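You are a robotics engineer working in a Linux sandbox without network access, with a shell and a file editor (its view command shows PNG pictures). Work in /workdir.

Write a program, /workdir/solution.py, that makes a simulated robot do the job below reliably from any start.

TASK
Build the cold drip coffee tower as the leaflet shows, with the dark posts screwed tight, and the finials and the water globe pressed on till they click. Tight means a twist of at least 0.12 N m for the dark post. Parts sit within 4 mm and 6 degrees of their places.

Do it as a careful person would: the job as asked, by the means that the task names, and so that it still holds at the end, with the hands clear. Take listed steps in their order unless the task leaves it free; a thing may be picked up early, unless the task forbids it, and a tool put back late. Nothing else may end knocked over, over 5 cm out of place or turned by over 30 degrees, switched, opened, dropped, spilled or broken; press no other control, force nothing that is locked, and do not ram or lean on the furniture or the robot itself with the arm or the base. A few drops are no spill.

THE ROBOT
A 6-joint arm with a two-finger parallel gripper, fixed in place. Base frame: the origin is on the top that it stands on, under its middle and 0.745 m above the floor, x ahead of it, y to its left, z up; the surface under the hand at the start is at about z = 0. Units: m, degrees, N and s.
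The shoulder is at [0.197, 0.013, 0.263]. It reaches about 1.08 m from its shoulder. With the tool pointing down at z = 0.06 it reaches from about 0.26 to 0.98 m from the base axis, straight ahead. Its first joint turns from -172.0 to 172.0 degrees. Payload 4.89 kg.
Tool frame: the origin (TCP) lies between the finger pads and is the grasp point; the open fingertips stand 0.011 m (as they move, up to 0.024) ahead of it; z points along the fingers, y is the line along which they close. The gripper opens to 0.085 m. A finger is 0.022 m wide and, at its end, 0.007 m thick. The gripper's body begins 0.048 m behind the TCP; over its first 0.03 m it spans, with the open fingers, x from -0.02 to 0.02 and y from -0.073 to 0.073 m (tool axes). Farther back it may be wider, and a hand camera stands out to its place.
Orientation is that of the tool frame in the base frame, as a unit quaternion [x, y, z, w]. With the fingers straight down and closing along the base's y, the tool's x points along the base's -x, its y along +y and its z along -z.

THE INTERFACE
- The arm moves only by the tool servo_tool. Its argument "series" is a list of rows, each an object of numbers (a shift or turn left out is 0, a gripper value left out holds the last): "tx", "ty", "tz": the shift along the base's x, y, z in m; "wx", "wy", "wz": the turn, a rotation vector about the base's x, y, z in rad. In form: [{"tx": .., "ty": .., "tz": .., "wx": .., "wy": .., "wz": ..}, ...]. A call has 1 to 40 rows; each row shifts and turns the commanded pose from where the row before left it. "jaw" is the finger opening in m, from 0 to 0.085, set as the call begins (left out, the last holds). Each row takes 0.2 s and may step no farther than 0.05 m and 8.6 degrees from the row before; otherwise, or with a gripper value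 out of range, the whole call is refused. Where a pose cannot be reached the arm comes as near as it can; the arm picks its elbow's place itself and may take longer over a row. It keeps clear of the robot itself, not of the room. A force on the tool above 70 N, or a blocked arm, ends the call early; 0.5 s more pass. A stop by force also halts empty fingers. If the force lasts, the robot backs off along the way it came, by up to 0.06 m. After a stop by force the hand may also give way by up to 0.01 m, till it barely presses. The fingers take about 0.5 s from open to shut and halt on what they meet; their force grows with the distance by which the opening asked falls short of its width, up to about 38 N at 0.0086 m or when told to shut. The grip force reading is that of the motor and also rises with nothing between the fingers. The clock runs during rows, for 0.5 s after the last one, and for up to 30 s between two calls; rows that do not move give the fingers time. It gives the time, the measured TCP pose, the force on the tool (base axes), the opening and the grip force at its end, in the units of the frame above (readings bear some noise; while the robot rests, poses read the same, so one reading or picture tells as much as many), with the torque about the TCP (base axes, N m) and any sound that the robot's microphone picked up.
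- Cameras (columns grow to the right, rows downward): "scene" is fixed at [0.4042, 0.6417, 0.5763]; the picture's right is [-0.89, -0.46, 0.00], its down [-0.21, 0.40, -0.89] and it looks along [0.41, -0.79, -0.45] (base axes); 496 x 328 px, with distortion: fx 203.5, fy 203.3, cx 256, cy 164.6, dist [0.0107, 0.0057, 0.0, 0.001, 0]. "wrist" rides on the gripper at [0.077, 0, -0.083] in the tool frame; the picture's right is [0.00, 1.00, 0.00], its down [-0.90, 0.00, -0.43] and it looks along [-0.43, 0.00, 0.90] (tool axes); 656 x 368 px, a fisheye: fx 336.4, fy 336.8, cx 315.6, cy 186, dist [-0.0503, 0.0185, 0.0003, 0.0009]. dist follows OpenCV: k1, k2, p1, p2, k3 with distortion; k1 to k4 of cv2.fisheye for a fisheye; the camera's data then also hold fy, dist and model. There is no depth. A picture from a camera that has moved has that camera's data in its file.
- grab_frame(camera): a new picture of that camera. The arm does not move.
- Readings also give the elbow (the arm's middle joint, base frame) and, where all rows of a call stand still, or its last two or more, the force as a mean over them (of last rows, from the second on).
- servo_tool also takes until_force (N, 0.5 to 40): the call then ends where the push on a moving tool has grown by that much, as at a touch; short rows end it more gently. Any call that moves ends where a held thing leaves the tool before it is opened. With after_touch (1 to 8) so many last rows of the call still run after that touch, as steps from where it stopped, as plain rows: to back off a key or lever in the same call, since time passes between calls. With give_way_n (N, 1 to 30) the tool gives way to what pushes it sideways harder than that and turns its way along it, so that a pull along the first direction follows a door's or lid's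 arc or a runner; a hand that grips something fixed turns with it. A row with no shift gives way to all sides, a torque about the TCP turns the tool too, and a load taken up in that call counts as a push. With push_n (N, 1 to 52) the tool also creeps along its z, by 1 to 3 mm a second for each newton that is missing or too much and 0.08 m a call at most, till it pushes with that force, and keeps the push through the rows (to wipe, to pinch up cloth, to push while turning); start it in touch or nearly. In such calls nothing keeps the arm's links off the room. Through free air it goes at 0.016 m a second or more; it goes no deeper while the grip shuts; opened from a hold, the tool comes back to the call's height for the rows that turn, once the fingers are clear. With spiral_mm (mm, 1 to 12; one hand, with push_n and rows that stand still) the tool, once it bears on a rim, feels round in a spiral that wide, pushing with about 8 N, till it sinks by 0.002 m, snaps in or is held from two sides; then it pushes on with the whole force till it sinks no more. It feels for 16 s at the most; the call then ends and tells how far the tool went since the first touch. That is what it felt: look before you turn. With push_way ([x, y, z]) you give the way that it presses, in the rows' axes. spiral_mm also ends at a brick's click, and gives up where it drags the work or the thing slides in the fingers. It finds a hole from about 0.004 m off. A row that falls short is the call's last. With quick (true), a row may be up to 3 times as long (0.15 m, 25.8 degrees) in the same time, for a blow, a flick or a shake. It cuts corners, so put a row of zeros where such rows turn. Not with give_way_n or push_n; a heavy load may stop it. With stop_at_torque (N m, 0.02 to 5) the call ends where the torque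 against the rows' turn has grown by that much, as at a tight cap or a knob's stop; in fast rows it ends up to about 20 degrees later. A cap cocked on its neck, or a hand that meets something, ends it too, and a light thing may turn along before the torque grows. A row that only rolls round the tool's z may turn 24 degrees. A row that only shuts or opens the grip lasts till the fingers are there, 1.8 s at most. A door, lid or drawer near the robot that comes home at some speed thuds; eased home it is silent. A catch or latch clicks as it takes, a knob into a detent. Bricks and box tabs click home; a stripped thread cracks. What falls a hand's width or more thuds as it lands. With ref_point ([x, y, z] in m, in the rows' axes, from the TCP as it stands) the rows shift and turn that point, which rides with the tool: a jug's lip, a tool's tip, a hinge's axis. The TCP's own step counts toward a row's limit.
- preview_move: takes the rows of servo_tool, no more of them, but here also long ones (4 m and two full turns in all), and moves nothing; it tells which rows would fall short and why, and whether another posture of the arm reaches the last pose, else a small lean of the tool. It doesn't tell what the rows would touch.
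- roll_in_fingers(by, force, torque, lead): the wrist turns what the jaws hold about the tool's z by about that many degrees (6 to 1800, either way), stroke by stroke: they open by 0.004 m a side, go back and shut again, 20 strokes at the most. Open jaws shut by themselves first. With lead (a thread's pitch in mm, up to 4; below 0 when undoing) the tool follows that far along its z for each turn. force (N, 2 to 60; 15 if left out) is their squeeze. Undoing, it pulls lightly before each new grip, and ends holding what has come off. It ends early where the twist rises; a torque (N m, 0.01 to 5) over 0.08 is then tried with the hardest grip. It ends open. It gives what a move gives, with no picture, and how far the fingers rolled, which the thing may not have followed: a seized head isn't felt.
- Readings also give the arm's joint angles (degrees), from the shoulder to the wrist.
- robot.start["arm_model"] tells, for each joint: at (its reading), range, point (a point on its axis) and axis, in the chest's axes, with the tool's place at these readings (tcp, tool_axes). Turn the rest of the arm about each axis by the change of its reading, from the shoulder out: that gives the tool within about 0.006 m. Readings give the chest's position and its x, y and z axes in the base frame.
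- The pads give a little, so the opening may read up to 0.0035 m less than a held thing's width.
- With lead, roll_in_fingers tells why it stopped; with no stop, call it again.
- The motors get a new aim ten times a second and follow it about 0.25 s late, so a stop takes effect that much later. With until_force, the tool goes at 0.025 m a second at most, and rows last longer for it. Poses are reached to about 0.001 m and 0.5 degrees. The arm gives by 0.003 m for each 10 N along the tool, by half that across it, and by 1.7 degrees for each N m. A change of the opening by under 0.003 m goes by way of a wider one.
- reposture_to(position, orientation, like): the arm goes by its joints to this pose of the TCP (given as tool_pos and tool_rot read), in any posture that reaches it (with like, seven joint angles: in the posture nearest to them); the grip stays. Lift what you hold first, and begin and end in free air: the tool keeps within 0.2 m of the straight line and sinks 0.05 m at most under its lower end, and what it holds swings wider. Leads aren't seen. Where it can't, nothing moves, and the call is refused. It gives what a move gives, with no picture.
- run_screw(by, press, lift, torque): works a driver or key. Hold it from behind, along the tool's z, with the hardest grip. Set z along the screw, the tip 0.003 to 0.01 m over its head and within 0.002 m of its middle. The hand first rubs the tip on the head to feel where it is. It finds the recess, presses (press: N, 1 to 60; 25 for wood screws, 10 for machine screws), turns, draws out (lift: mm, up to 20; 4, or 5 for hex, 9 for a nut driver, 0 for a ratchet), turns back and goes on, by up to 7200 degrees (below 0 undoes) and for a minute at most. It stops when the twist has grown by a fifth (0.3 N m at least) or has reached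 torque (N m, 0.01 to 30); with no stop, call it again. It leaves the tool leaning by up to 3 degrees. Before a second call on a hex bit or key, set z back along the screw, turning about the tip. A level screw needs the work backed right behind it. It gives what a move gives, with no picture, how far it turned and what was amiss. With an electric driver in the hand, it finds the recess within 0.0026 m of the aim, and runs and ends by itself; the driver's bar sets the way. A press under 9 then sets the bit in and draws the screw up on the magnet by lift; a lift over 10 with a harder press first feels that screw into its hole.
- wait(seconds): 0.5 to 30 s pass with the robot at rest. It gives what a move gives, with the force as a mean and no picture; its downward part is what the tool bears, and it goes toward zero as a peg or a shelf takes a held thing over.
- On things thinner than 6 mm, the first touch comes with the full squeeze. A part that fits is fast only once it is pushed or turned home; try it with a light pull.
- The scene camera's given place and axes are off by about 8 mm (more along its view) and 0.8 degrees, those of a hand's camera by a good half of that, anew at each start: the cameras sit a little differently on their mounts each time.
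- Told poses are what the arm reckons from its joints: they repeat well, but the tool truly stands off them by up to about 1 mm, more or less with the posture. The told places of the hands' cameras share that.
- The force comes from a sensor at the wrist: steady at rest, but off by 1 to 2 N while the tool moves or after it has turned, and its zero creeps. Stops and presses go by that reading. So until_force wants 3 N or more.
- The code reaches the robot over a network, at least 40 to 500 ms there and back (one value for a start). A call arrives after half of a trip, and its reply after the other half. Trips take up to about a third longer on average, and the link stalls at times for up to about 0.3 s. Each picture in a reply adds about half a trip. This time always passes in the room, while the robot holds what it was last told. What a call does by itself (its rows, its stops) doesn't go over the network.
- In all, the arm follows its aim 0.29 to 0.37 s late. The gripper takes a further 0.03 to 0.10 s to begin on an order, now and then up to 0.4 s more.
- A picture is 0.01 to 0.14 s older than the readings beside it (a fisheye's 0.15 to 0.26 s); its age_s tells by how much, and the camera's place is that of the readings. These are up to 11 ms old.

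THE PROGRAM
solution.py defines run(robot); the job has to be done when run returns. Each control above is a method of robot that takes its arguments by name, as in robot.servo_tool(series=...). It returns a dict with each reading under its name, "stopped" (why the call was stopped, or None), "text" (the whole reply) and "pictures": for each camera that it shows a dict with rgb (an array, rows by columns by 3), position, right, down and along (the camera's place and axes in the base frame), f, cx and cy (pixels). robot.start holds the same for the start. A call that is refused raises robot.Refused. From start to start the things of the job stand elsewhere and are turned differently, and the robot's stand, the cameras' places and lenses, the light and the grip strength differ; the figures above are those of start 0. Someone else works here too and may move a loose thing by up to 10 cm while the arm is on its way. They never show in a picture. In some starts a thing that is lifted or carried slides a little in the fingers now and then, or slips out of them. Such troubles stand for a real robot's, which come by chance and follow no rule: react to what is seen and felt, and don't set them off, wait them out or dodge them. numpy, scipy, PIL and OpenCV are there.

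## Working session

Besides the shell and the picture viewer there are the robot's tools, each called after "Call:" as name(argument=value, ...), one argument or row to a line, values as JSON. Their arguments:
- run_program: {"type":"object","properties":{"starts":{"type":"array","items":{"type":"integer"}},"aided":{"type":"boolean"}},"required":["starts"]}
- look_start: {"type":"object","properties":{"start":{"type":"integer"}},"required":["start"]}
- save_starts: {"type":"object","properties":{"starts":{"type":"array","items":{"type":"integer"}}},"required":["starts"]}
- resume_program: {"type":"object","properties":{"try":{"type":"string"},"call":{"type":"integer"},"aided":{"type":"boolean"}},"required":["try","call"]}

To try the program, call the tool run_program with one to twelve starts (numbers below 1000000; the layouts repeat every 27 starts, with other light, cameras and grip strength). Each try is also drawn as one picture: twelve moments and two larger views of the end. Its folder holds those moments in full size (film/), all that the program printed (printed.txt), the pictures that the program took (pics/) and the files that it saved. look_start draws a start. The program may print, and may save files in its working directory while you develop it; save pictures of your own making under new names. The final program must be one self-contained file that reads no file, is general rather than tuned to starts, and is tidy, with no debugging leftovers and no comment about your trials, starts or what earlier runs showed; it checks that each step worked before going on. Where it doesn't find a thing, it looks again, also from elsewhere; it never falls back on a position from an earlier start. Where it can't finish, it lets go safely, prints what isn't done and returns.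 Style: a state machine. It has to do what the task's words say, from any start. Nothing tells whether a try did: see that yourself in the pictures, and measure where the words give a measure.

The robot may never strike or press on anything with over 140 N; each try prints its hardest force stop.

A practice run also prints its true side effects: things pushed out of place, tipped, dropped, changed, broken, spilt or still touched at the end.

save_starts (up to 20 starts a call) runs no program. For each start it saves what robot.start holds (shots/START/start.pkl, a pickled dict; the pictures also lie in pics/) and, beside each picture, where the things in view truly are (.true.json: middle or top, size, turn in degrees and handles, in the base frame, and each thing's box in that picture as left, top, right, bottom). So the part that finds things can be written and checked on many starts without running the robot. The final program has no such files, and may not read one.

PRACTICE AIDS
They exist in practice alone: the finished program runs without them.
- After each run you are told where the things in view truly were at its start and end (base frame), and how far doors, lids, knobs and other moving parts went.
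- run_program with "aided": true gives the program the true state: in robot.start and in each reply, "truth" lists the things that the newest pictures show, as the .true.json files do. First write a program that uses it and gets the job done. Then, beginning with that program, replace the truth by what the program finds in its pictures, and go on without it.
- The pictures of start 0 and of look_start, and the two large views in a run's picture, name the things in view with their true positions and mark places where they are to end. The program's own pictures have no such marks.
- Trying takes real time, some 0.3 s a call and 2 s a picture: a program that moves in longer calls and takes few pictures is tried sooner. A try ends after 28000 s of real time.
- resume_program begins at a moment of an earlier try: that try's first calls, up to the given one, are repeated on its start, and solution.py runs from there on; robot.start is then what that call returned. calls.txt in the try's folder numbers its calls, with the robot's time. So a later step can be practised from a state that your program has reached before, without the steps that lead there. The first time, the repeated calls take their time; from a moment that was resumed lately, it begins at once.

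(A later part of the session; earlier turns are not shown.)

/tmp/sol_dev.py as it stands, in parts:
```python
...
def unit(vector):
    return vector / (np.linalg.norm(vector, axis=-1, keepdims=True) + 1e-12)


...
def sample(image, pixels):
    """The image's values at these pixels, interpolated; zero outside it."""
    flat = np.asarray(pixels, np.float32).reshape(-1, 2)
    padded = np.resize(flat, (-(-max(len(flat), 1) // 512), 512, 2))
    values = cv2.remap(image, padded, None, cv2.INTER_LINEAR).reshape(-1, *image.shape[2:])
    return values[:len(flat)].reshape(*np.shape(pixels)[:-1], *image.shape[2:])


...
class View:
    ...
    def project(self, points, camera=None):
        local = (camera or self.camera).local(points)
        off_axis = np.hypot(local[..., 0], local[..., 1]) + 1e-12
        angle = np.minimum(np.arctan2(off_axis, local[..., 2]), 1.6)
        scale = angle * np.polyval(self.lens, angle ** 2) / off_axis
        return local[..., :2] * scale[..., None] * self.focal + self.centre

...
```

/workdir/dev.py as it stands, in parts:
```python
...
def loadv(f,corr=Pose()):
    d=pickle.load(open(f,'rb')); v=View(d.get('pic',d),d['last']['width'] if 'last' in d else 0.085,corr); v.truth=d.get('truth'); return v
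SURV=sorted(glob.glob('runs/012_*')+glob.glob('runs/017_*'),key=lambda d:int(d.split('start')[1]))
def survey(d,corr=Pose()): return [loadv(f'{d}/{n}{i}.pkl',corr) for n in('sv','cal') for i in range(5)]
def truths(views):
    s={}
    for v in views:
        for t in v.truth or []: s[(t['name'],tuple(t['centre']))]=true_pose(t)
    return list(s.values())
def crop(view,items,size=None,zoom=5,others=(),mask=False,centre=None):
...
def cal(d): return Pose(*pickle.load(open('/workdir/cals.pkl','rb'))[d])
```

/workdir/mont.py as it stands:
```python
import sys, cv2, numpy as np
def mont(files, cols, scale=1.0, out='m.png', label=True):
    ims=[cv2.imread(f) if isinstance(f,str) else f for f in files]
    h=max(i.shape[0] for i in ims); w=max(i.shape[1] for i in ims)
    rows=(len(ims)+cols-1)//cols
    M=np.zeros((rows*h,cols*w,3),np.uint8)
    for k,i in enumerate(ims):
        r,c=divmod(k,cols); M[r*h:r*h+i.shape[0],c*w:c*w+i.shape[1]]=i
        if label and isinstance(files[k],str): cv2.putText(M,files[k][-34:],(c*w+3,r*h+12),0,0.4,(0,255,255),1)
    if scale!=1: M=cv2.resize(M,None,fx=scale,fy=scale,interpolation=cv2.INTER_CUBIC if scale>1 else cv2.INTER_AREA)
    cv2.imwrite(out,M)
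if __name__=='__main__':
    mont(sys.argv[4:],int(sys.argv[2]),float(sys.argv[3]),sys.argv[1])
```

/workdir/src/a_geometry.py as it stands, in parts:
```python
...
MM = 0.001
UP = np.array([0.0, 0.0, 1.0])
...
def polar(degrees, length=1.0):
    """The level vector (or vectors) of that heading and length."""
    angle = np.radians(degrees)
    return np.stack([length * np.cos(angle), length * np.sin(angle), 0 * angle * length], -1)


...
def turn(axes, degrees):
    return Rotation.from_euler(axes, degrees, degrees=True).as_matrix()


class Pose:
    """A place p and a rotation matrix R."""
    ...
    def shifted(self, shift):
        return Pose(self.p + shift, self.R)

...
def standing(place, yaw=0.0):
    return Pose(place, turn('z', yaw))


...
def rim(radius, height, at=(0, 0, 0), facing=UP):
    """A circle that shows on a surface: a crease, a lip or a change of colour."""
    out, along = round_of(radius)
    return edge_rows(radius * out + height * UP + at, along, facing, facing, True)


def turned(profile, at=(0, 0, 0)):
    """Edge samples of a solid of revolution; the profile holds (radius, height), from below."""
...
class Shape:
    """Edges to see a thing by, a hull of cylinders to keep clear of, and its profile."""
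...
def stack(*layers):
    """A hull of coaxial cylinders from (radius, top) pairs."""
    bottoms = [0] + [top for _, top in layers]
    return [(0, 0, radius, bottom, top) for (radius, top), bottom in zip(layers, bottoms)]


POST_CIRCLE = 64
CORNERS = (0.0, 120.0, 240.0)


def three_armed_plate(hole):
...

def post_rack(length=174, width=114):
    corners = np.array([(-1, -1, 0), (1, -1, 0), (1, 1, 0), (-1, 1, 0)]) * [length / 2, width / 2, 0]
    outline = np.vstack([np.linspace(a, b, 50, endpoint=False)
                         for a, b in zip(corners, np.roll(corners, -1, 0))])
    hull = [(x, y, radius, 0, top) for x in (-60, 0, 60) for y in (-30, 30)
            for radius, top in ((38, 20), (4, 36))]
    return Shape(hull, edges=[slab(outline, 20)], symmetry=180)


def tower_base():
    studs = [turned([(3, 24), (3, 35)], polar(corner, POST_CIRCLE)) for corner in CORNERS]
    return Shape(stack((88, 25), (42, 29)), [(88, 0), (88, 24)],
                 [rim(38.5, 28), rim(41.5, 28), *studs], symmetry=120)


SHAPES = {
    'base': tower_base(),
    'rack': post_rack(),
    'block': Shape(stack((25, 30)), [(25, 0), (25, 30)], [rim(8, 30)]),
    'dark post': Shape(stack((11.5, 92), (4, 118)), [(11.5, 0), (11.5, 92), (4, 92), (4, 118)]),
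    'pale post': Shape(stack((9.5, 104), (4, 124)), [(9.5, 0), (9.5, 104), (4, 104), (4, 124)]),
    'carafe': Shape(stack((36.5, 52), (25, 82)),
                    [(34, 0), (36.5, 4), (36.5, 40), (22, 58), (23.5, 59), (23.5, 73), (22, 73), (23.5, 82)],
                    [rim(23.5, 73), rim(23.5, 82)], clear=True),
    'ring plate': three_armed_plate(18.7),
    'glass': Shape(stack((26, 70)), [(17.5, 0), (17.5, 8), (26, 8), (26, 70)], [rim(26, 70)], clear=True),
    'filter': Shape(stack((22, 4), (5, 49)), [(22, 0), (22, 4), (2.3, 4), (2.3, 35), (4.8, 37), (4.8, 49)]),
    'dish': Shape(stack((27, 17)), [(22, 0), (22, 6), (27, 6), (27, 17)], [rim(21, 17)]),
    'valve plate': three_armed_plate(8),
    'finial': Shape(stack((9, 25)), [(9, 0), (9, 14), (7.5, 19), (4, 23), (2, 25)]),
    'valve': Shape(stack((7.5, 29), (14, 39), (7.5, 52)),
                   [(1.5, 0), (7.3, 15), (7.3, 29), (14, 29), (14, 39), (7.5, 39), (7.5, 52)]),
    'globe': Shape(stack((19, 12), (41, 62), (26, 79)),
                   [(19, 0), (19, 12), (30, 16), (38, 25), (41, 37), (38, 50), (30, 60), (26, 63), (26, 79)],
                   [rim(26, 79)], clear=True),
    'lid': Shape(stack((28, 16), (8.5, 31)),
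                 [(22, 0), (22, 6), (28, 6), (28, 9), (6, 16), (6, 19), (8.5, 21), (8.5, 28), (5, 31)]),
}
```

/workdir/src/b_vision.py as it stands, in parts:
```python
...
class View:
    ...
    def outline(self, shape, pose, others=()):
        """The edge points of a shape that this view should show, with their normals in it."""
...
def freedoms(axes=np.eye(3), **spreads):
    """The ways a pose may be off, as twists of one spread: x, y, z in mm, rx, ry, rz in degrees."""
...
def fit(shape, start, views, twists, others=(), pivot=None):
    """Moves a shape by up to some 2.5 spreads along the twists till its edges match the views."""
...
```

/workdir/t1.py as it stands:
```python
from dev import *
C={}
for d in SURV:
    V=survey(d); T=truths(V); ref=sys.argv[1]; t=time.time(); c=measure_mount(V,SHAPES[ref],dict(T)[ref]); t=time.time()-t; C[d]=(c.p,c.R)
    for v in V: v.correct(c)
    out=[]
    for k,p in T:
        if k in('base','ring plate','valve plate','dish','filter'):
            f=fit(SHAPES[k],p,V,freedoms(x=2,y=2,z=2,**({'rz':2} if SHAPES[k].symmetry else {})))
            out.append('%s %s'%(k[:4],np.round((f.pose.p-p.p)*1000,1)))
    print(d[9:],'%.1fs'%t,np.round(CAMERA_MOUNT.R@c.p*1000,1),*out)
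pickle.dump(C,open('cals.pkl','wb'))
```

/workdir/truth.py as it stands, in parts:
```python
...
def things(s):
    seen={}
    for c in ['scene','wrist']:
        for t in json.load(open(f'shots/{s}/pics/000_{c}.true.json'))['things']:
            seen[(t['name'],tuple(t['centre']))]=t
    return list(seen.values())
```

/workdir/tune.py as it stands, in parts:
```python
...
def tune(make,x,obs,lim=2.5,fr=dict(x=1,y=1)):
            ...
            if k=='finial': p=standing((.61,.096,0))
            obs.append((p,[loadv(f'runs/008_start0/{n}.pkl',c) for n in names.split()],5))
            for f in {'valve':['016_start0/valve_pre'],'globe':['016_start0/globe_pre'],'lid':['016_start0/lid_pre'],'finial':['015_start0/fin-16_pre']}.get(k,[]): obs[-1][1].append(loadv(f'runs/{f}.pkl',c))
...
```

```bash
cd /workdir; python - <<'EOF'
s=open('src/a_geometry.py').read()
s=s[:s.index("def tower_base():")]+'''def tower_base():
    studs = [turned([(2.6, 24), (2.6, 33), (2, 35)], polar(corner, POST_CIRCLE)) for corner in CORNERS]
    return Shape(stack((88, 25), (42, 29)), [(85.5, 0), (88, 6.5), (88, 20), (84, 24)],
                 [rim(38.2, 26.8), rim(41.2, 28.8), *studs], symmetry=120)


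SHAPES = {
    'base': tower_base(),
    'rack': post_rack(),
    'block': Shape(stack((28, 30)), [(28, 0), (28, 30)], [rim(8, 30)]),
    'dark post': Shape(stack((11.5, 92), (4, 118)), [(11.5, 0), (11.5, 92), (4, 92), (4, 118)]),
    'pale post': Shape(stack((9.5, 104), (4, 124)), [(9.5, 0), (9.5, 104), (4, 104), (4, 124)]),
    'carafe': Shape(stack((37, 52), (24, 82)),
                    [(34.8, 0), (36.8, 4), (36.8, 39), (21, 60), (22.7, 60), (22.7, 74.5), (22.5, 82)],
                    [rim(22.7, 74.5), rim(22.5, 82)], clear=True),
    'ring plate': three_armed_plate(18.7),
    'glass': Shape(stack((26, 70)), [(18, 0), (18, 8), (26.2, 8), (26, 70)], [rim(26, 70)], clear=True),
    'filter': Shape(stack((22, 5), (5, 49)),
                    [(22, 4), (22, 4.8), (2.5, 4.8), (2.5, 35.2), (4.8, 35.2), (4.8, 46.5), (2.5, 49)]),
    'dish': Shape(stack((27, 17)), edges=[rim(27.2, 16.8), rim(20.8, 16.8)]),
    'valve plate': three_armed_plate(8),
    'finial': Shape(stack((9, 25)), [(8.8, 0), (8.8, 12.8), (7.4, 18), (4.5, 22), (1, 25)]),
    'valve': Shape(stack((7.5, 29), (14, 39), (8, 52)),
                   [(1.5, 0), (4.5, 9), (4.7, 12), (7.1, 16), (7.1, 30), (13.7, 30), (13.7, 39), (7.5, 39),
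                    (8.5, 44), (6.5, 52)]),
    'globe': Shape(stack((20, 13), (42, 62), (26, 79)),
                   [(20, 0), (20, 13.2), (35, 22), (41.3, 37), (40, 48.2), (26, 62.5), (26.4, 79)],
                   [rim(26.4, 79)], clear=True),
    'lid': Shape(stack((28, 14), (9, 31)),
                 [(21, 0), (21, 6.7), (28, 6.7), (28, 9), (4.7, 14), (4.7, 20.5), (8.7, 20.5), (8.7, 27),
                  (6.2, 31)]),
}
'''
open('src/a_geometry.py','w').write(s)
EOF
python t1.py base | cut -c1-150 | head -5
cat > t5.py <<'EOF'
from dev import *
pro={'base':(50,75,24),'ring plate':(21,31,10),'valve plate':(12,30,10),'lid':(14,25,10),'finial':(0,5,14),'valve':(0,10,38),'filter':(10,19,5),'dish':(22,26,17),'glass':(0,22,40),'carafe':(0,30,30),'dark post':(0,5,60),'pale post':(0,4,70),'table':(100,110,0)}
A={k:[] for k in pro}
for d in SURV:
    V=survey(d,cal(d))[:5]; T=truths(V); T.append(('table',dict(T)['base']))
    for k,p in T:
        if k in pro:
            a,b,z=pro[k]; P=p.p+polar(np.arange(0,360,9.),np.linspace(a,b,40)[np.arange(40)*7%40]*MM)+z*MM*UP
            for v in V:
                px=v.project(P); ok=sample(v.free,px)>.99
                if ok.mean()>.8:
                    c=np.log(sample(v.colour,px[ok])+.02); A[k].append(np.median(np.c_[c[:,0]-c[:,1],c[:,1]-c[:,2],c[:,1]],0))
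for k,a in A.items(): print('%-12s'%k,len(a),*['  '+str(np.round(np.percentile(np.array(a)[:,i],[2,20,50,80,98]),2)) for i in range(3)])
EOF
python t5.py
```

```text
start0 2.0s [ 3.5  5.3 -5.4] base [ 0.3  0.2 -0. ] ring [0.5 0.6 0. ] filt [0.  0.8 0.3] dish [ 0.3  0.2 -0.2] valv [ 0.9 -0.3  0.2]
start1 1.8s [-1.8 -1.3  4.2] base [-0.8  0.   0. ] ring [ 0.6  0.2 -0.5] filt [-0.8  1.4  1. ] dish [-0.4  1.5  0. ] valv [0.6 0.1 0. ]
start2 2.0s [-0.1 -6.5 -7.7] base [-1.   0.4 -0. ] ring [-0.8 -0.2 -0.8] filt [-0.8  0.4  1. ] dish [-1.3  0.4  0.5] valv [-0.3 -0.5 -1. ]
start3 1.7s [-0.5  1.3  1.1] base [-0.9 -0.   0. ] ring [-0.8 -0.3 -0.9] filt [-0.5  0.5  0.6] dish [-0.2 -0.3  0.9] valv [ 1.1 -0.6 -1.4]
start4 1.9s [-6.2  5.   4.9] base [-0.1  0.7  0. ] ring [-0.3  0.4 -0.3] filt [-0.9  0.4  0.3] dish [-0.1  0.7  0. ] valv [ 0.9  1.1 -0.6]
base         75   [0.21 0.25 0.28 0.3  0.32]   [0.07 0.14 0.18 0.2  0.24]   [-0.45 -0.4  -0.35 -0.3  -0.2 ]
ring plate   75   [0.23 0.28 0.3  0.32 0.35]   [0.11 0.19 0.21 0.24 0.27]   [-0.45 -0.41 -0.35 -0.3  -0.17]
valve plate  61   [0.36 0.37 0.39 0.4  0.41]   [0.36 0.38 0.42 0.45 0.48]   [-0.05 -0.01  0.03  0.06  0.11]
lid          73   [0.17 0.21 0.25 0.26 0.27]   [0.09 0.11 0.12 0.14 0.17]   [-0.45 -0.39 -0.35 -0.27 -0.18]
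finial       147   [0.17 0.2  0.22 0.25 0.28]   [0.49 0.59 0.63 0.69 0.78]   [-0.46 -0.31 -0.15 -0.03  0.09]
valve        70   [0.14 0.19 0.24 0.29 0.33]   [0.51 0.57 0.61 0.67 0.78]   [-0.73 -0.58 -0.32  0.08  0.31]
filter       72   [-0.12 -0.05 -0.04 -0.03 -0.02]   [-0.06 -0.04 -0.03 -0.02  0.  ]   [0.48 0.52 0.54 0.59 0.64]
dish         75   [-0.05 -0.05 -0.04 -0.04 -0.03]   [-0.08 -0.07 -0.06 -0.06 -0.05]   [0.25 0.32 0.39 0.48 0.55]
glass        69   [-0.11 -0.1  -0.09 -0.08 -0.07]   [-0.07 -0.04 -0.03 -0.02 -0.01]   [0.05 0.13 0.18 0.25 0.43]
carafe       66   [-0.1  -0.08 -0.06 -0.04 -0.03]   [-0.05 -0.04 -0.03 -0.01  0.  ]   [0.05 0.09 0.13 0.18 0.27]
dark post    126   [0.27 0.3  0.35 0.38 0.41]   [0.23 0.28 0.32 0.36 0.53]   [-1.05 -0.96 -0.88 -0.75 -0.49]
pale post    171   [0.11 0.12 0.13 0.15 0.17]   [0.24 0.28 0.3  0.34 0.38]   [-0.1  -0.01  0.07  0.17  0.27]
table        75   [-0.    0.01  0.01  0.01  0.02]   [-0.01 -0.    0.    0.01  0.02]   [-0.26 -0.18 -0.15 -0.11 -0.07]
```

```bash
cd /workdir
cat > src/c_finding.py <<'EOF'


# ---------------------------------------------------------------- finding things

# Mean and spread of log(red / green), log(green / blue) and log(green), against the table.
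COLOURS = {
    'table': ((0.0, 0.0, -0.1), (0.04, 0.05, 0.35)),
    'brown': ((0.29, 0.2, -0.5), (0.08, 0.11, 0.4)),
    'orange': ((0.39, 0.42, 0.0), (0.06, 0.1, 0.25)),
    'brass': ((0.22, 0.63, -0.2), (0.09, 0.18, 0.55)),
    'pale': ((0.14, 0.32, 0.15), (0.06, 0.1, 0.3)),
    'white': ((-0.04, -0.04, 0.5), (0.06, 0.07, 0.22)),
    'clear': ((-0.09, -0.03, 0.2), (0.05, 0.06, 0.2)),
    'paper': ((0.0, 0.03, 0.35), (0.05, 0.06, 0.2)),
}

# The colour of each kind of thing, and the height (mm) at which it is looked for.
LOOKS = {
    'base': ('brown', 22), 'rack': ('pale', 18), 'block': ('pale', 28),
    'ring plate': ('brown', 8), 'valve plate': ('orange', 8), 'lid': ('brown', 8),
    'dark post': ('brown', 60), 'pale post': ('pale', 70),
    'carafe': ('clear', 25), 'glass': ('clear', 35), 'globe': ('clear', 37),
    'filter': ('white', 4), 'dish': ('white', 15), 'finial': ('brass', 10), 'valve': ('brass', 34),
}


@dataclass(eq=False)
class Thing:
    kind: str
    pose: Pose
    score: float = 1.0

    @property
    def shape(self):
        return SHAPES[self.kind]

    @property
    def middle(self):
        return self.pose(UP * self.shape.height / 2)

    def distance(self, points):
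        """The signed distance of points from the hull."""
        local = self.pose.local(points)[..., None, :]
        x, y, radius, bottom, top = self.shape.hull.T
        across = np.hypot(local[..., 0] - x, local[..., 1] - y) - radius
        along = np.maximum(bottom - local[..., 2], local[..., 2] - top)
        outside = np.hypot(np.maximum(across, 0), np.maximum(along, 0))
        return (outside + np.minimum(np.maximum(across, along), 0)).min(-1)


class Leaflet:
    """The standing leaflet, a tent; its pose is the middle of its front foot, with x to the front."""
    WIDTH, HEIGHT, DEPTH = 0.43, 0.255, 0.33

    def __init__(self, pose):
        self.pose = pose

    def distance(self, points):
        x, y, z = np.moveaxis(self.pose.local(points), -1, 0)
        slope = np.arctan2(self.HEIGHT, self.DEPTH / 2)
        faces = (np.abs(x + self.DEPTH / 2) - self.DEPTH / 2) * np.sin(slope) + z * np.cos(slope)
        return np.max([faces, np.abs(y) - self.WIDTH / 2, z - self.HEIGHT], axis=0)


class Chart:
    """Views laid over each other on level planes, to find things by colour and outline."""
    STEP = 0.002
    CORNER = np.array([0.16, -0.7, 0.0])
    SIZE = (500, 590)
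    CLUTTER_HEIGHT = 0.1

    def __init__(self, views):
        self.views = views
        self.places = self.CORNER + np.dstack([*np.indices(self.SIZE), np.zeros(self.SIZE)]) * self.STEP
        self.hues = []
        for view in views:
            logs = np.log(cv2.GaussianBlur(view.colour, (0, 0), 0.8) + 0.02)
            self.hues.append(np.dstack([-np.diff(logs, axis=2), logs[..., 1]]))
        self.pixels = {}

    def layers(self, colour, height):
        """For each view: how like the colour the plane at that height looks, and where it shows."""
        if height not in self.pixels:
            self.pixels[height] = [view.project(self.places + height * UP).astype(np.float32)
                                   for view in self.views]
        mean, spread = np.float32(COLOURS[colour])
        likeness = [np.exp(-(((hue - mean) / spread) ** 2).sum(2) / 3) * view.free
                    for hue, view in zip(self.hues, self.views)]
        return [np.array([cv2.remap(image, pixels, None, cv2.INTER_LINEAR)
                          for image, pixels in zip(images, self.pixels[height])])
                for images in (likeness, [view.free for view in self.views])]

    def plane(self, colour, height):
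        likeness, shown = self.layers(colour, height)
        return likeness.sum(0) / np.maximum(shown.sum(0), 2)

    def offsets(self, reach):
        count = int(reach / self.STEP)
        return np.dstack([*np.mgrid[-count:count + 1, -count:count + 1], np.zeros((2 * count + 1,) * 2)]) * self.STEP

    def peaks(self, plane, patterns, count, apart):
        """The best places for any of the (inside, around) patterns: (match, place, pattern)."""
        matches = np.array([cv2.filter2D(plane, -1, np.float32(inside / inside.sum() - around / around.sum()))
                            for inside, around in patterns])
        best = matches.max(0)
        for _ in range(count):
            cell = np.unravel_index(best.argmax(), best.shape)
            yield float(best[cell]), self.places[cell], matches[:, cell[0], cell[1]].argmax()
            cv2.circle(best, (int(cell[1]), int(cell[0])), int(apart / self.STEP), -1, -1)

    def leaflet(self):
        yaws = np.arange(20.0, 71, 2)
        patterns = []
        for yaw in yaws:
            x, y, _ = np.moveaxis(self.offsets(0.25) @ turn('z', yaw), 2, 0)
            inside = (x < 0) & (x > -0.016) & (np.abs(y) < Leaflet.WIDTH / 2)
            in_front = (x > 0) & (x < 0.016) & (np.abs(y) < Leaflet.WIDTH / 2)
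            beside = (x < 0) & (x > -0.03) & (np.abs(np.abs(y) - Leaflet.WIDTH / 2 - 0.015) < 0.012)
            patterns.append((inside, in_front | beside))
        match, place, pattern = next(self.peaks(self.plane('paper', 0.002), patterns, 1, 0))
        return Leaflet(standing(place, yaws[pattern])) if match > 0.15 else None

    def candidates(self, kind, count, known, rest=Pose()):
        """Where things of a kind may be that rest on the table in that way, each with a score."""
        shape, (colour, height) = SHAPES[kind], LOOKS[kind]
        height = rest(UP * height * MM)[2]
        period = shape.symmetry if rest.lean < 1 else 360
        poses = [standing((0, 0, 0), yaw) @ rest for yaw in np.arange(0, period or 1, 10)]
        offsets = self.offsets(np.hypot(shape.radius, shape.height / 2 * (rest.lean > 1)) + 0.014)
        gaps = [Thing(kind, pose).distance(offsets + height * UP) for pose in poses]
        patterns = [(gap < 0, (gap > 0.003) & (gap < 0.012)) for gap in gaps]
        plane = self.plane(colour, height)
        for thing in known:
            plane[thing.distance(self.places[::2, ::2] + height * UP).repeat(2, 0).repeat(2, 1) < 0.002] = 0
        twists = freedoms(x=3, y=3, **({'rz': 4} if period else {}))
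        others = [thing for thing in known if isinstance(thing, Thing)]
        for match, place, pattern in self.peaks(plane, patterns, count + 2, 0.02):
            if match > 0.05:
                nearest = sorted(self.views, key=lambda view: np.linalg.norm(view.camera.p - place))
                found = fit(shape, poses[pattern].shifted(place), nearest[:5], twists, others, place)
                yield Thing(kind, found.pose, found.score + min(match, 0.5))

    def clutter(self, known):
        """Distances on the table to the nearest spot that isn't bare, and to unknown things."""
        bare = cv2.medianBlur(self.layers('table', 0.0)[0].max(0), 5) > 0.5
        dark = np.max([cv2.remap(hue[..., 2], pixels, None, cv2.INTER_LINEAR, borderValue=-9)
                       for hue, pixels in zip(self.hues, self.pixels[0.0])], axis=0) < -0.45
        unknown = ~bare & ~dark & (self.layers('table', 0.0)[1].sum(0) > 0.99)
        for thing in known:
            for height in (0.0, 0.03):
                unknown &= thing.distance(self.places[::2, ::2] + height * UP).repeat(2, 0).repeat(2, 1) > 0.02
        unknown = cv2.morphologyEx(unknown.astype(np.uint8), cv2.MORPH_OPEN, np.ones((8, 8)))
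        return [cv2.distanceTransform(mask.astype(np.uint8), cv2.DIST_L2, 5) * self.STEP
                for mask in (bare, unknown == 0)]
EOF
cat > t6.py <<'EOF'
from dev import *
for d in SURV[:int(sys.argv[1])]:
    V=survey(d,cal(d))[:5]; T=truths(V); t0=time.time(); ch=Chart(V); L=ch.leaflet(); print(d,'leaflet',np.round(L.pose.p,3),round(L.pose.yaw))
    for k in LOOKS:
        n={'finial':3,'dark post':3,'pale post':3}.get(k,1)
        out=[]
        for c in sorted(ch.candidates(k,n,[L]),key=lambda c:-c.score):
            e,kk=min((np.linalg.norm((c.pose.p-p.p)[:2]),q) for q,p in T)
            out.append('%.2f:%s'%(c.score,('OK%.0f'%(e*1000) if kk==k and e<0.015 else kk[:6] if e<0.04 else '(%.2f,%.2f)'%tuple(c.pose.p[:2]))))
        print('  ',k,*out)
    print(time.time()-t0)
EOF
python t6.py 2
```

```text
runs/017_start0 leaflet [ 0.538 -0.3    0.   ] 44
   base 1.18:OK0 0.82:OK10 0.69:OK14
   rack 0.85:pale p 0.71:dark p 0.50:pale p
   block 1.15:(0.81,-0.08) 0.44:pale p 0.37:dark p
   ring plate 1.35:OK1 0.30:(0.66,-0.12) 0.30:(0.63,-0.11)
   valve plate 1.35:OK1 0.57:valve  0.55:valve 
   lid 1.19:OK1 0.61:(0.87,-0.25) 0.55:(0.80,-0.21)
   dark post 0.77:(0.75,-0.35) 0.60:(0.46,-0.26) 0.46:ring p 0.40:(0.41,-0.21) 0.30:ring p
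   pale post 0.77:OK0 0.65:dark p 0.60:(1.15,-0.53) 0.56:(0.78,-0.33) 0.56:(0.76,-0.31)
   carafe 1.08:OK1 0.75:(0.37,0.04) 0.61:glass
   glass 1.11:OK1 0.40:(0.39,0.03) 0.30:carafe
   globe 1.20:(0.38,0.04) 0.76:carafe 0.45:glass
   filter 1.32:OK1 0.26:(0.57,-0.59) 0.15:(0.21,-0.28)
   dish 1.30:OK0 0.90:filter 0.30:(0.65,-0.53)
   finial 1.40:OK1 1.38:OK0 1.38:(0.64,0.16) 0.76:lid 0.65:valve
   valve 1.18:OK1 0.51:lid 0.42:(0.17,0.22)
4.695108652114868
runs/012_start1 leaflet [ 0.47  -0.236  0.   ] 44
   base 1.15:OK1 0.81:OK8 0.71:OK12
   rack 0.78:pale p 0.50:dark p 0.47:pale p
   block 0.45:pale p 0.35:dark p 0.31:dark p
   ring plate 1.33:OK1 0.36:(0.55,-0.09) 0.32:(0.56,-0.06)
   valve plate 1.34:OK1 0.77:OK10 0.56:valve 
   lid 1.12:OK2 0.54:(0.81,-0.21) 0.50:(0.76,-0.15)
   dark post 0.77:(0.68,-0.25) 0.62:ring p 0.54:(0.76,-0.15) 0.52:ring p 0.38:(0.36,-0.15)
   pale post 0.61:(1.13,-0.42) 0.59:(1.13,-0.67) 0.56:dark p 0.56:dark p 0.54:(0.70,-0.23)
   carafe 1.00:OK1 0.70:(0.32,0.12) 0.56:glass
   glass 1.01:OK1 0.45:(0.32,0.13) 0.36:(0.33,0.10)
   globe 1.14:(0.32,0.12) 0.68:carafe 0.56:glass
   filter 1.25:OK2 0.65:dish 0.41:(0.92,-0.70)
   dish 1.33:OK1 1.00:filter 0.38:(0.92,-0.69)
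   finial 1.38:OK1 1.38:OK1 1.36:(0.66,0.11) 0.84:lid 0.72:valve
   valve 1.19:OK1 0.53:lid 0.35:(1.10,-0.48)
4.41947078704834
```

```bash
cd /workdir; cat > t7.py <<'EOF'
from tune import *
S=[(survey(d,cal(d))) for d in SURV[:6]]
ro=[];bo=[];cr=[];cb=[]
def col(V,P):
    o=[]
    for v in V:
        px=v.project(P); ok=sample(v.free,px)>.99
        if ok.mean()>.8: c=np.log(sample(v.colour,px[ok])+.02); o.append(np.median(np.c_[c[:,0]-c[:,1],c[:,1]-c[:,2],c[:,1]],0))
    return o
for V in S:
    T=truths(V); pl=[p for k,p in T if k=='pale post']; y=pl[0].yaw-90
    pl.sort(key=lambda p:p.p[0]); r=standing(pl[1].p*[1,1,0]+polar(y-90,0.03),y); ro.append((r,V[3:6],1)); cr+=col(V[:5],r(np.array([(x,y,.02) for x in(-.08,-.03,.03) for y in (-.05,-.03,0)])))
    ch=Chart(V[:5]); pk=next(ch.peaks(ch.plane('pale',.03)*0+cv2.GaussianBlur(np.float32(np.mean([cv2.remap(h[...,2]*(h[...,1]>.1),p,None,1) for h,p in zip(ch.hues,ch.pixels[.03])],0)),(0,0),3)*(np.linalg.norm(ch.places-[.76,-.07,0],axis=2)<.12),[(np.linalg.norm(ch.offsets(.04),axis=2)<.027,np.linalg.norm(ch.offsets(.04),axis=2)>.033)],1,0))
    b=fit(SHAPES['block'],standing(pk[1]),V[:5],freedoms(x=3,y=3,z=4)); print(b.pose.p,b.score); bo.append((standing(b.pose.p*[1,1,0]),V[1:5],1)); cb+=col(V[:5],b.pose.p+polar(np.arange(0,360,30.),.018)+UP*.03)
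for a in cr,cb: print(*['  '+str(np.round(np.percentile(np.array(a)[:,i],[2,20,50,80,98]),2)) for i in range(3)])
mont([crop(S[0][3],[(SHAPES['rack'],ro[0][0])],zoom=450),crop(S[1][5],[(SHAPES['rack'],ro[1][0])]+[(SHAPES[k],p) for k,p in truths(S[1]) if 'post' in k],zoom=450),crop(S[0][3],[(SHAPES['block'],bo[0][0])],zoom=450),crop(S[0][1],[(SHAPES['block'],bo[0][0])],zoom=450)],4,1,'pics/m1.png')
print(tune(lambda a,b:post_rack(a,b),[168,112],ro,lim=8,fr=dict(x=1,y=1,rz=1)))
print(tune(lambda a,b,c:Shape(H,[(a,0),(a,b)],[rim(c,b)]),[26,30,8],bo,lim=8))
EOF
python t7.py
```

```text
[ 0.81058578 -0.08109206  0.00324385] 0.9045505700205343
[ 0.73930445 -0.00942797  0.00405727] 0.906765140055723
[ 0.80953446 -0.08126052  0.00361497] 0.8867150973061455
[ 0.80999974 -0.08093242  0.00319025] 0.8859600261919611
[ 0.80999438 -0.0810175   0.00275519] 0.8634683936783752
[ 0.81228572 -0.07893925  0.00307916] 0.8860381274685372
  [0.15 0.15 0.16 0.23 0.29]   [0.25 0.28 0.29 0.31 0.32]   [-0.63 -0.31  0.06  0.11  0.14]
  [-0.    0.05  0.06  0.08  0.13]   [0.22 0.23 0.23 0.25 0.27]   [0.4  0.41 0.43 0.45 0.49]
([166.75, 111.0], np.float64(0.343))
([26.25, 32.5, 8.25], np.float64(0.603))
```

View /workdir/pics/m1.png

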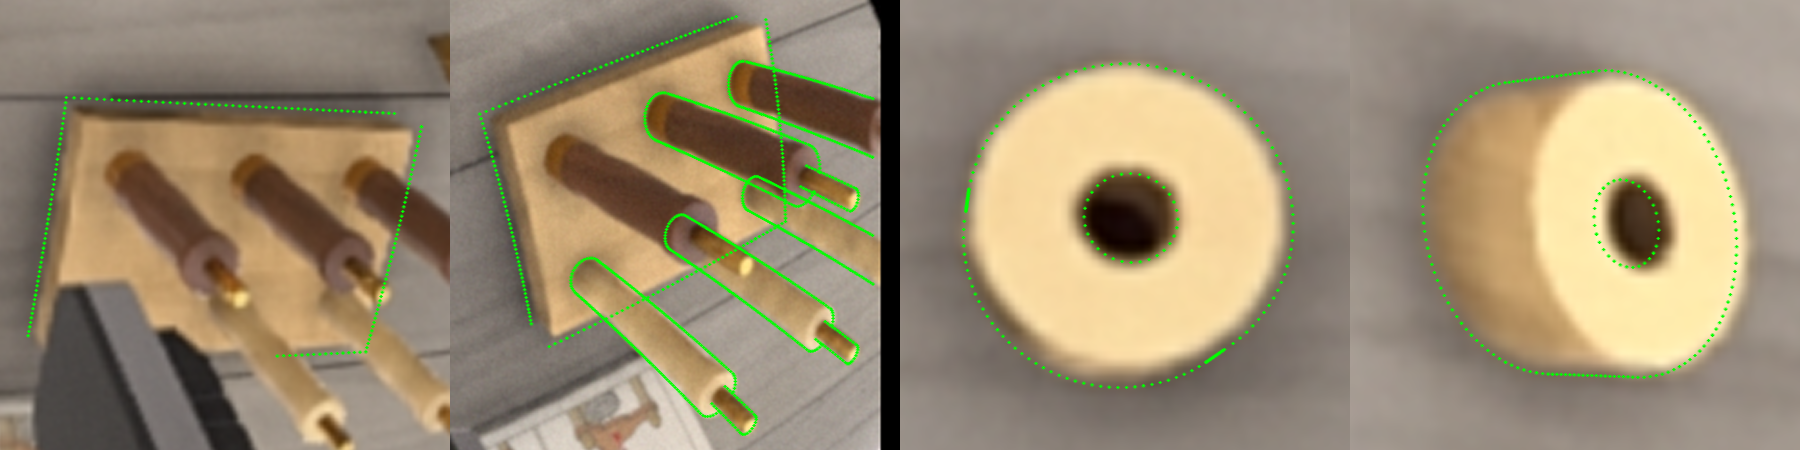

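```bash
cd /workdir; cat > t8.py <<'EOF'
from tune import *
S=[(survey(d,cal(d))) for d in SURV[:6]]; c=cal('runs/017_start0')
if sys.argv[1]=='0':
    ro=[]
    for V in S:
        T=truths(V); pl=[p for k,p in T if k=='pale post']; y=pl[0].yaw-90
        pl.sort(key=lambda p:p.p[0]); ro.append((standing(pl[1].p*[1,1,0]+polar(y-90,0.03),y),V[2:6],1))
    print(tune(lambda a,b:post_rack(a,b),[164,104],ro,lim=8,fr=dict(x=.5,y=.5,rz=1)))
else:
    ims=[]
    for n,p in [('posts',(.748,-.348)),('posts1',(.748,-.348)),('posts2',(.748,-.348)),('posts',(.704,-.388)),('posts1',(.704,-.388)),('posts2',(.704,-.388))]:
        v=loadv(f'runs/008_start0/{n}.pkl',c); p=np.array([*p,0.02]); d=unit((v.camera.p-p)*[1,1,0]); u=np.cross(UP,d); res=.2
        x,y=np.meshgrid((np.arange(260)-130)*res,128-np.arange(680)*res)
        im=cv2.remap(v.rgb[...,::-1],v.project(p+(x[...,None]*u+y[...,None]*UP)*MM).astype(np.float32),None,cv2.INTER_CUBIC); im=(255*(im/255.)**0.7).astype(np.uint8)
        for z in range(0,125,10): cv2.putText(im,'-%d'%z,(0,int((128-z)/res)+4),0,0.4,(0,255,0),1)
        for q in (-10,10): im[::6,130+q*5]=(0,255,0)
        ims.append(im)
    mont(ims,6,1,'pics/m1.png')
EOF
python t8.py 0 & python t8.py 1; wait
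```

```text
([166.5, 103.25], np.float64(0.449))
```

View /workdir/pics/m1.png

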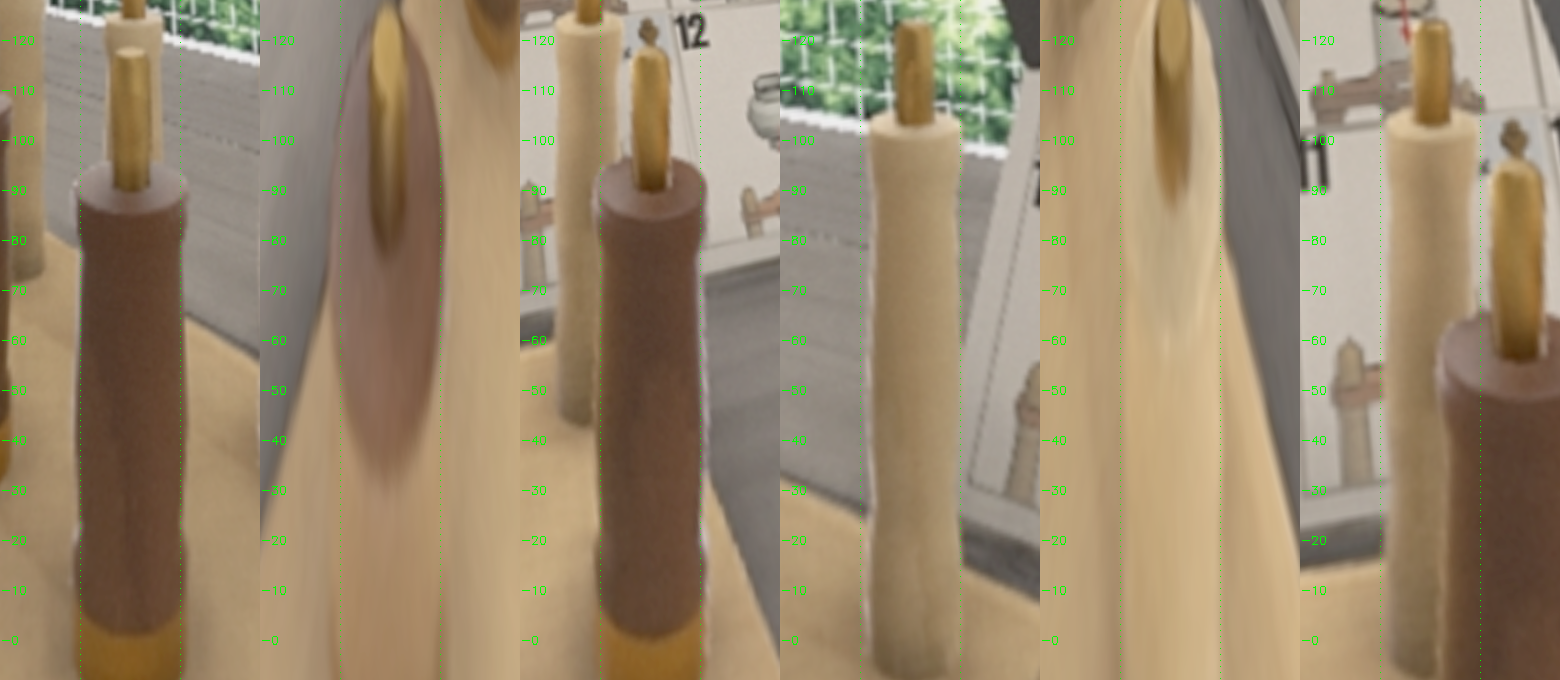

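```bash
cd /workdir; python - <<'EOF'
s=open('src/a_geometry.py').read()
s=s.replace("def post_rack(length=174, width=114):","def post_rack(length=166, width=105):")
s=s.replace("""    hull = [(x, y, radius, 0, top) for x in (-60, 0, 60) for y in (-30, 30)
            for radius, top in ((38, 20), (4, 36))]
""","""    hull = [(x, y, 53, 0, 20) for x in (-30, 0, 30) for y in (0,)]
    hull += [(x, y, radius, 0, top) for x, y in PEGS for radius, top in ((26, 20), (4, 36))]
""").replace("for x in (-30, 0, 30) for y in (0,)]","for x in (-30, 0, 30)]").replace("[(x, y, 53, 0, 20) for x","[(x, 0, 53, 0, 20) for x")
s=s.replace("CORNERS = (0.0, 120.0, 240.0)\n","CORNERS = (0.0, 120.0, 240.0)\nPEGS = list(itertools.product((-60, 0, 60), (-30, 30)))\n")
s=s.replace("Shape(stack((28, 30)), [(28, 0), (28, 30)], [rim(8, 30)])","Shape(stack((26, 34)), [(26, 0), (26, 33.5)], [rim(8.2, 33.5)])")
s=s.replace("Shape(stack((11.5, 92), (4, 118)), [(11.5, 0), (11.5, 92), (4, 92), (4, 118)])","""Shape(stack((11.5, 92), (4, 118)),
                       [(11.2, 0), (11.1, 18), (10.2, 24), (11, 48), (10.1, 76), (11.1, 82), (11.1, 92),
                        (4, 92), (4, 117), (3.3, 118)])""")
s=s.replace("Shape(stack((9.5, 104), (4, 124)), [(9.5, 0), (9.5, 104), (4, 104), (4, 124)])","""Shape(stack((9.5, 104), (4, 124)),
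                       [(9.1, 0), (9.1, 20), (8.4, 26), (9.1, 52), (8.3, 88), (9.2, 94), (9.2, 104),
                        (4, 104), (4, 123), (3.3, 124)])""")
open('src/a_geometry.py','w').write(s)
s=open('src/c_finding.py').read()
s=s.replace("    'white':","    'cream': ((0.07, 0.25, 0.38), (0.07, 0.08, 0.25)),\n    'white':").replace("'block': ('pale', 28)","'block': ('cream', 30)")
s=s.replace('''        twists = freedoms(x=3, y=3, **({'rz': 4} if period else {}))
        others = [thing for thing in known if isinstance(thing, Thing)]
        for match, place, pattern in self.peaks(plane, patterns, count + 2, 0.02):
            if match > 0.05:
                nearest = sorted(self.views, key=lambda view: np.linalg.norm(view.camera.p - place))
                found = fit(shape, poses[pattern].shifted(place), nearest[:5], twists, others, place)
                yield Thing(kind, found.pose, found.score + min(match, 0.5))
''','''        guesses = [(match, poses[pattern].shifted(place))
                   for match, place, pattern in self.peaks(plane, patterns, count + 2, 0.02)]
        for rack in [thing for thing in known if thing.kind == 'rack' and 'post' in kind and rest.lean < 1]:
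            pegs = rack.pose([(x * MM, y * MM, 0.02) for x, y in PEGS])
            guesses += [(0.7 * self.at(plane, peg), standing(peg)) for peg in pegs]
        twists = freedoms(x=3, y=3, **({'rz': 4} if period else {}))
        others = [thing for thing in known if thing.kind not in ('leaflet', 'rack')]
        for match, guess in guesses:
            if match > 0.05:
                middle = Thing(kind, guess).middle
                nearest = sorted(self.views, key=lambda view: np.linalg.norm(view.camera.p - middle))
                found = fit(shape, guess, nearest[:5], twists, others, middle)
                yield Thing(kind, found.pose, found.score + min(match, 0.5))

    def choose(self, wanted, known, rests=lambda kind: [Pose()]):
        """The likeliest things for a list of kinds, no two in one place."""
        wanted, found = list(wanted), []
        offers = [thing for kind in set(wanted) for rest in rests(kind)
                  for thing in self.candidates(kind, wanted.count(kind), known, rest)]
        for thing in sorted(offers, key=lambda thing: -thing.score):
            apart = all(min(other.distance(thing.middle), thing.distance(other.middle)) > 0.003
                        for other in found)
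            if thing.kind in wanted and thing.score > 0.75 and apart:
                wanted.remove(thing.kind)
                found.append(thing)
        return found

    def at(self, image, points):
        """The values of a chart's image under these points."""
        cells = np.round((points - self.CORNER)[..., :2] / self.STEP).astype(int)
        return image[np.clip(cells[..., 0], 0, self.SIZE[0] - 1), np.clip(cells[..., 1], 0, self.SIZE[1] - 1)]
''')
s=s.replace("    WIDTH, HEIGHT, DEPTH = 0.43, 0.255, 0.33\n","    WIDTH, HEIGHT, DEPTH = 0.43, 0.255, 0.33\n    kind = 'leaflet'\n")
open('src/c_finding.py','w').write(s)
EOF
cat > t6.py <<'EOF'
from dev import *
ims=[]; W={}
for d in SURV[int(sys.argv[1])::2]:
    V=survey(d,cal(d))[:5]; T=truths(V); t0=time.time(); ch=Chart(V); L=ch.leaflet(); known=[L]
    known+=ch.choose(['base','rack','ring plate','valve plate','block'],known)
    known+=ch.choose(['dark post','pale post','finial']*3+['lid','carafe','glass','globe','filter','dish','valve'],known)
    out=[]
    for c in sorted(known[1:],key=lambda c:c.kind):
        e,kk=min((np.linalg.norm((c.pose.p-p.p)[:2]),q) for q,p in T)
        out.append('%s %.2f%s'%(c.kind[:4],c.score,'' if kk==c.kind and e<0.004 or c.kind in('rack','block') else '?' if e>0.03 else '!%s%.0f'%(kk,e*1000)))
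    bare,unk=ch.clutter(known); print(d[9:],len(known),'%.0fs'%(time.time()-t0),*out)
    pickle.dump(([(k.kind,k.pose.p,k.pose.R) for k in known],bare,unk),open('pics/world%s.pkl'%d.split('start')[1],'wb'))
    im=np.dstack([(bare>0)*120,(bare>0)*120,(bare>0)*120+(unk==0)*255]).astype(np.uint8)
    for k in known: im[np.abs(k.distance(ch.places+UP*0.003))<0.002]=(0,255,0)
    ims.append(im[::-1,::-1])
mont(ims,4,0.7,'pics/m%s.png'%sys.argv[1])
EOF
python t6.py 0 > /tmp/o0 & python t6.py 1; wait; cat /tmp/o0
```

```text
start1 22 7s base 1.15 bloc 1.42 cara 1.00 dark 1.19? dark 1.17 dark 1.16 dish 1.33 filt 1.25 fini 1.38 fini 1.38 fini 1.36? glas 1.01 glob 1.14? lid 1.12 pale 1.11 pale 1.08 pale 1.08 rack 0.94 ring 1.33 valv 1.19 valv 1.34
start3 22 7s base 1.17 bloc 1.42 cara 1.09 dark 1.22? dark 1.03 dark 0.97 dish 1.41 filt 1.32 fini 1.38 fini 1.25? fini 1.22 glas 1.11 glob 1.10? lid 1.19 pale 1.10 pale 1.05 pale 1.00 rack 1.08 ring 1.33 valv 1.27 valv 1.38
start5 22 7s base 1.17 bloc 1.42 cara 1.04 dark 1.10? dark 0.97 dark 0.89 dish 1.35 filt 1.31 fini 1.39 fini 1.36? fini 1.23 glas 1.11 glob 1.19? lid 1.27 pale 1.10 pale 1.08 pale 1.05 rack 1.11 ring 1.34 valv 1.23 valv 1.36
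start7 21 7s base 1.14 bloc 1.43 cara 1.05 dark 1.17 dark 1.16 dark 1.01? dish 1.37 filt 1.24 fini 1.36 fini 1.33? fini 1.33 glob 1.18? lid 1.15 pale 1.11 pale 1.08 pale 1.08 rack 1.03 ring 1.33 valv 1.25 valv 1.31
start9 22 7s base 1.19 bloc 1.43 cara 1.04 dark 1.10 dark 1.04? dark 1.02 dish 1.41 filt 1.34 fini 1.39? fini 1.37 fini 1.33 glas 1.12 glob 1.13? lid 1.24 pale 1.16 pale 1.15 pale 1.04 rack 0.90 ring 1.35 valv 1.23 valv 1.38
start11 22 7s base 1.16 bloc 1.43 cara 1.00 dark 1.12? dark 1.10 dark 0.97 dish 1.42 filt 1.25 fini 1.39 fini 1.38? fini 1.36 glas 1.12 glob 1.08? lid 1.28 pale 1.04 pale 1.03 pale 1.03 rack 1.17 ring 1.33 valv 1.18 valv 1.35
start13 21 6s base 1.17 bloc 1.42 dark 1.00? dark 0.97 dark 0.83 dish 1.39 filt 1.26 fini 1.38? fini 1.36 fini 1.34 glas 1.11 glob 1.18? lid 1.20 pale 1.16 pale 1.05 pale 1.03 rack 1.10 ring 1.33 valv 1.28 valv 1.34
start0 22 7s base 1.18 bloc 1.43 cara 1.08 dark 1.24? dark 1.23 dark 1.07 dish 1.30 filt 1.32 fini 1.40 fini 1.38 fini 1.38? glas 1.11 glob 1.20? lid 1.19 pale 1.12 pale 1.07 pale 0.97 rack 0.91 ring 1.35 valv 1.18 valv 1.35
start2 22 7s base 1.25 bloc 1.41 cara 1.06 dark 1.18 dark 1.17? dark 1.07 dish 1.30 filt 1.27 fini 1.39 fini 1.38? fini 1.37 glas 1.14 glob 1.16? lid 1.20 pale 1.10 pale 1.09 pale 0.99 rack 0.98 ring 1.33 valv 1.27 valv 1.36
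start4 22 7s base 1.19 bloc 1.41 cara 1.07 dark 1.11? dark 1.05 dark 0.91 dish 1.28 filt 1.29 fini 1.41 fini 1.41 fini 1.39? glas 1.16 glob 1.17? lid 1.24 pale 1.19 pale 1.11 pale 1.05 rack 1.09 ring 1.34 valv 1.26 valv 1.37
start6 22 6s base 1.13 bloc 1.42 cara 1.12 dark 1.21 dark 1.08? dark 1.05 dish 1.29 filt 1.31 fini 1.34 fini 1.34? fini 1.33 glas 1.16 glob 1.21? lid 1.12 pale 1.11 pale 1.05 pale 1.02 rack 0.90 ring 1.33 valv 1.15 valv 1.35
start8 22 6s base 1.19 bloc 1.44 cara 1.18 dark 1.15 dark 1.13? dark 1.03 dish 1.42 filt 1.33 fini 1.38 fini 1.34? fini 1.29 glas 1.12 glob 1.20? lid 1.23 pale 1.17 pale 1.15 pale 1.12 rack 0.96 ring 1.35 valv 1.15 valv 1.38
start10 22 6s base 1.16 bloc 1.42 cara 1.01 dark 1.23? dark 1.20 dark 1.05 dish 1.39 filt 1.32 fini 1.37 fini 1.37? fini 1.36 glas 1.07 glob 1.14? lid 1.16 pale 1.16 pale 1.09 pale 1.02 rack 1.02 ring 1.34 valv 1.26 valv 1.35
start12 21 6s base 1.13 bloc 1.42 cara 1.02 dark 1.01 dark 0.99? dark 0.93 dish 1.35 filt 1.33 fini 1.38 fini 1.34? fini 1.08 glob 1.20? lid 1.21 pale 1.11 pale 1.11 pale 1.10 rack 0.92 ring 1.20 valv 1.21 valv 1.35
start14 22 6s base 1.17 bloc 1.43 cara 1.07 dark 1.19? dark 1.10 dark 0.97 dish 1.36 filt 1.30 fini 1.36 fini 1.34? fini 1.26 glas 1.08 glob 1.20? lid 1.20 pale 1.14 pale 1.07 pale 1.01 rack 0.97 ring 1.33 valv 1.19 valv 1.36
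```

View /workdir/pics/m0.png

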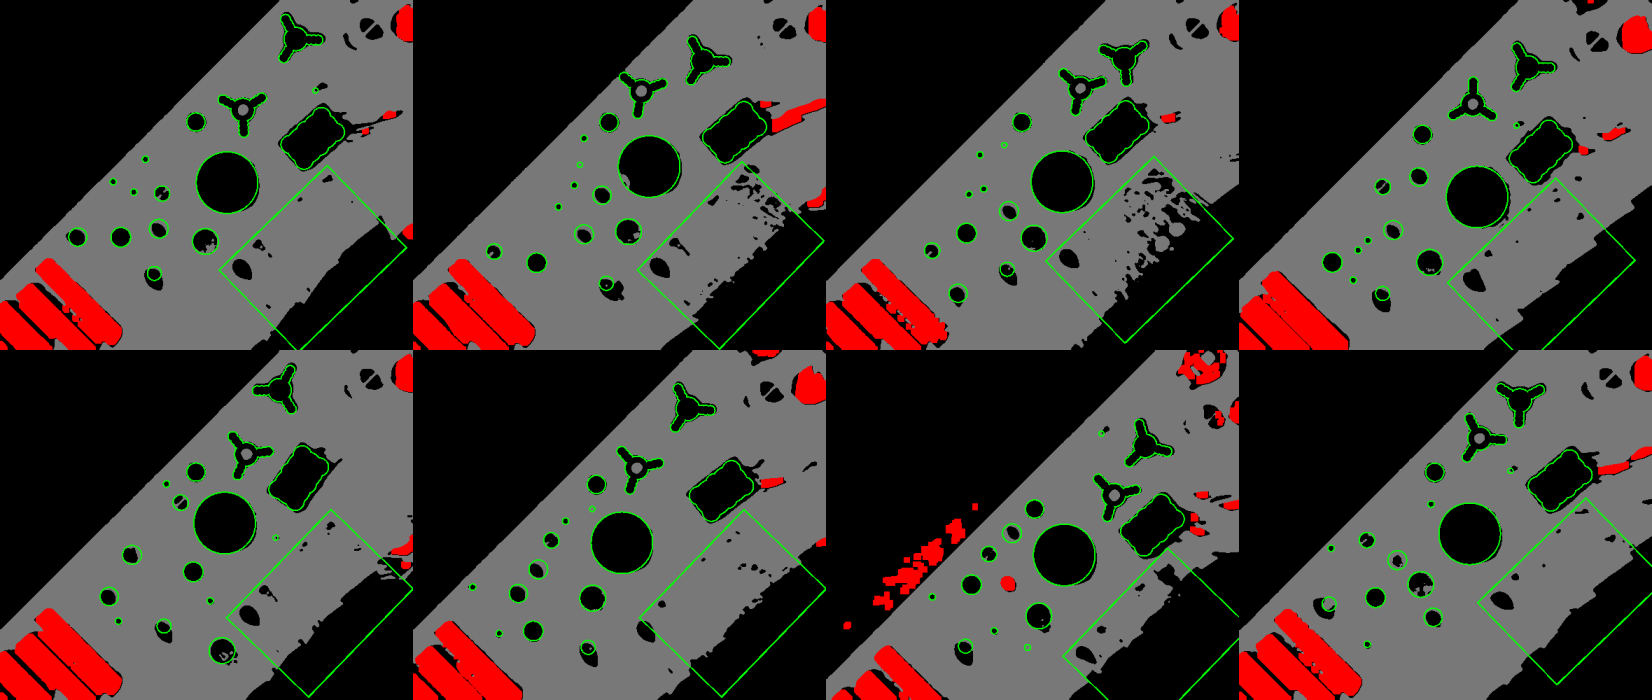

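```bash
cd /workdir; cat > t9.py <<'EOF'
from dev import *
ims=[]
for d,k in [('runs/012_start7','glass'),('runs/017_start12','glass'),('runs/017_start13','carafe')]:
    V=survey(d,cal(d))[:5]; p=dict(truths(V))[k]; ch=Chart(V)
    print(d,fit(SHAPES[k],p,V,freedoms(x=3,y=3)).score,ch.at(ch.plane('clear',.035),p.p),[(round(c.score,2),round(np.linalg.norm(c.pose.p-p.p),3)) for c in ch.candidates(k,1,[])])
    ims+=[crop(v,[],size=90,zoom=3,centre=v.project(p.p+UP*.04)) for v in V]
mont(ims,5,1,'pics/m1.png')
EOF
python t9.py
```

```text
runs/012_start7 0.8187775307847206 0.6350508 [(0.43, np.float64(0.02)), (0.46, np.float64(0.285)), (0.69, np.float64(0.215))]
runs/017_start12 0.7996864177263351 0.7484669 [(0.65, np.float64(0.113)), (0.62, np.float64(0.144)), (0.29, np.float64(0.1))]
runs/017_start13 0.5591205631954396 0.28704458 [(0.75, np.float64(0.129)), (0.54, np.float64(0.258)), (0.42, np.float64(0.241))]
```

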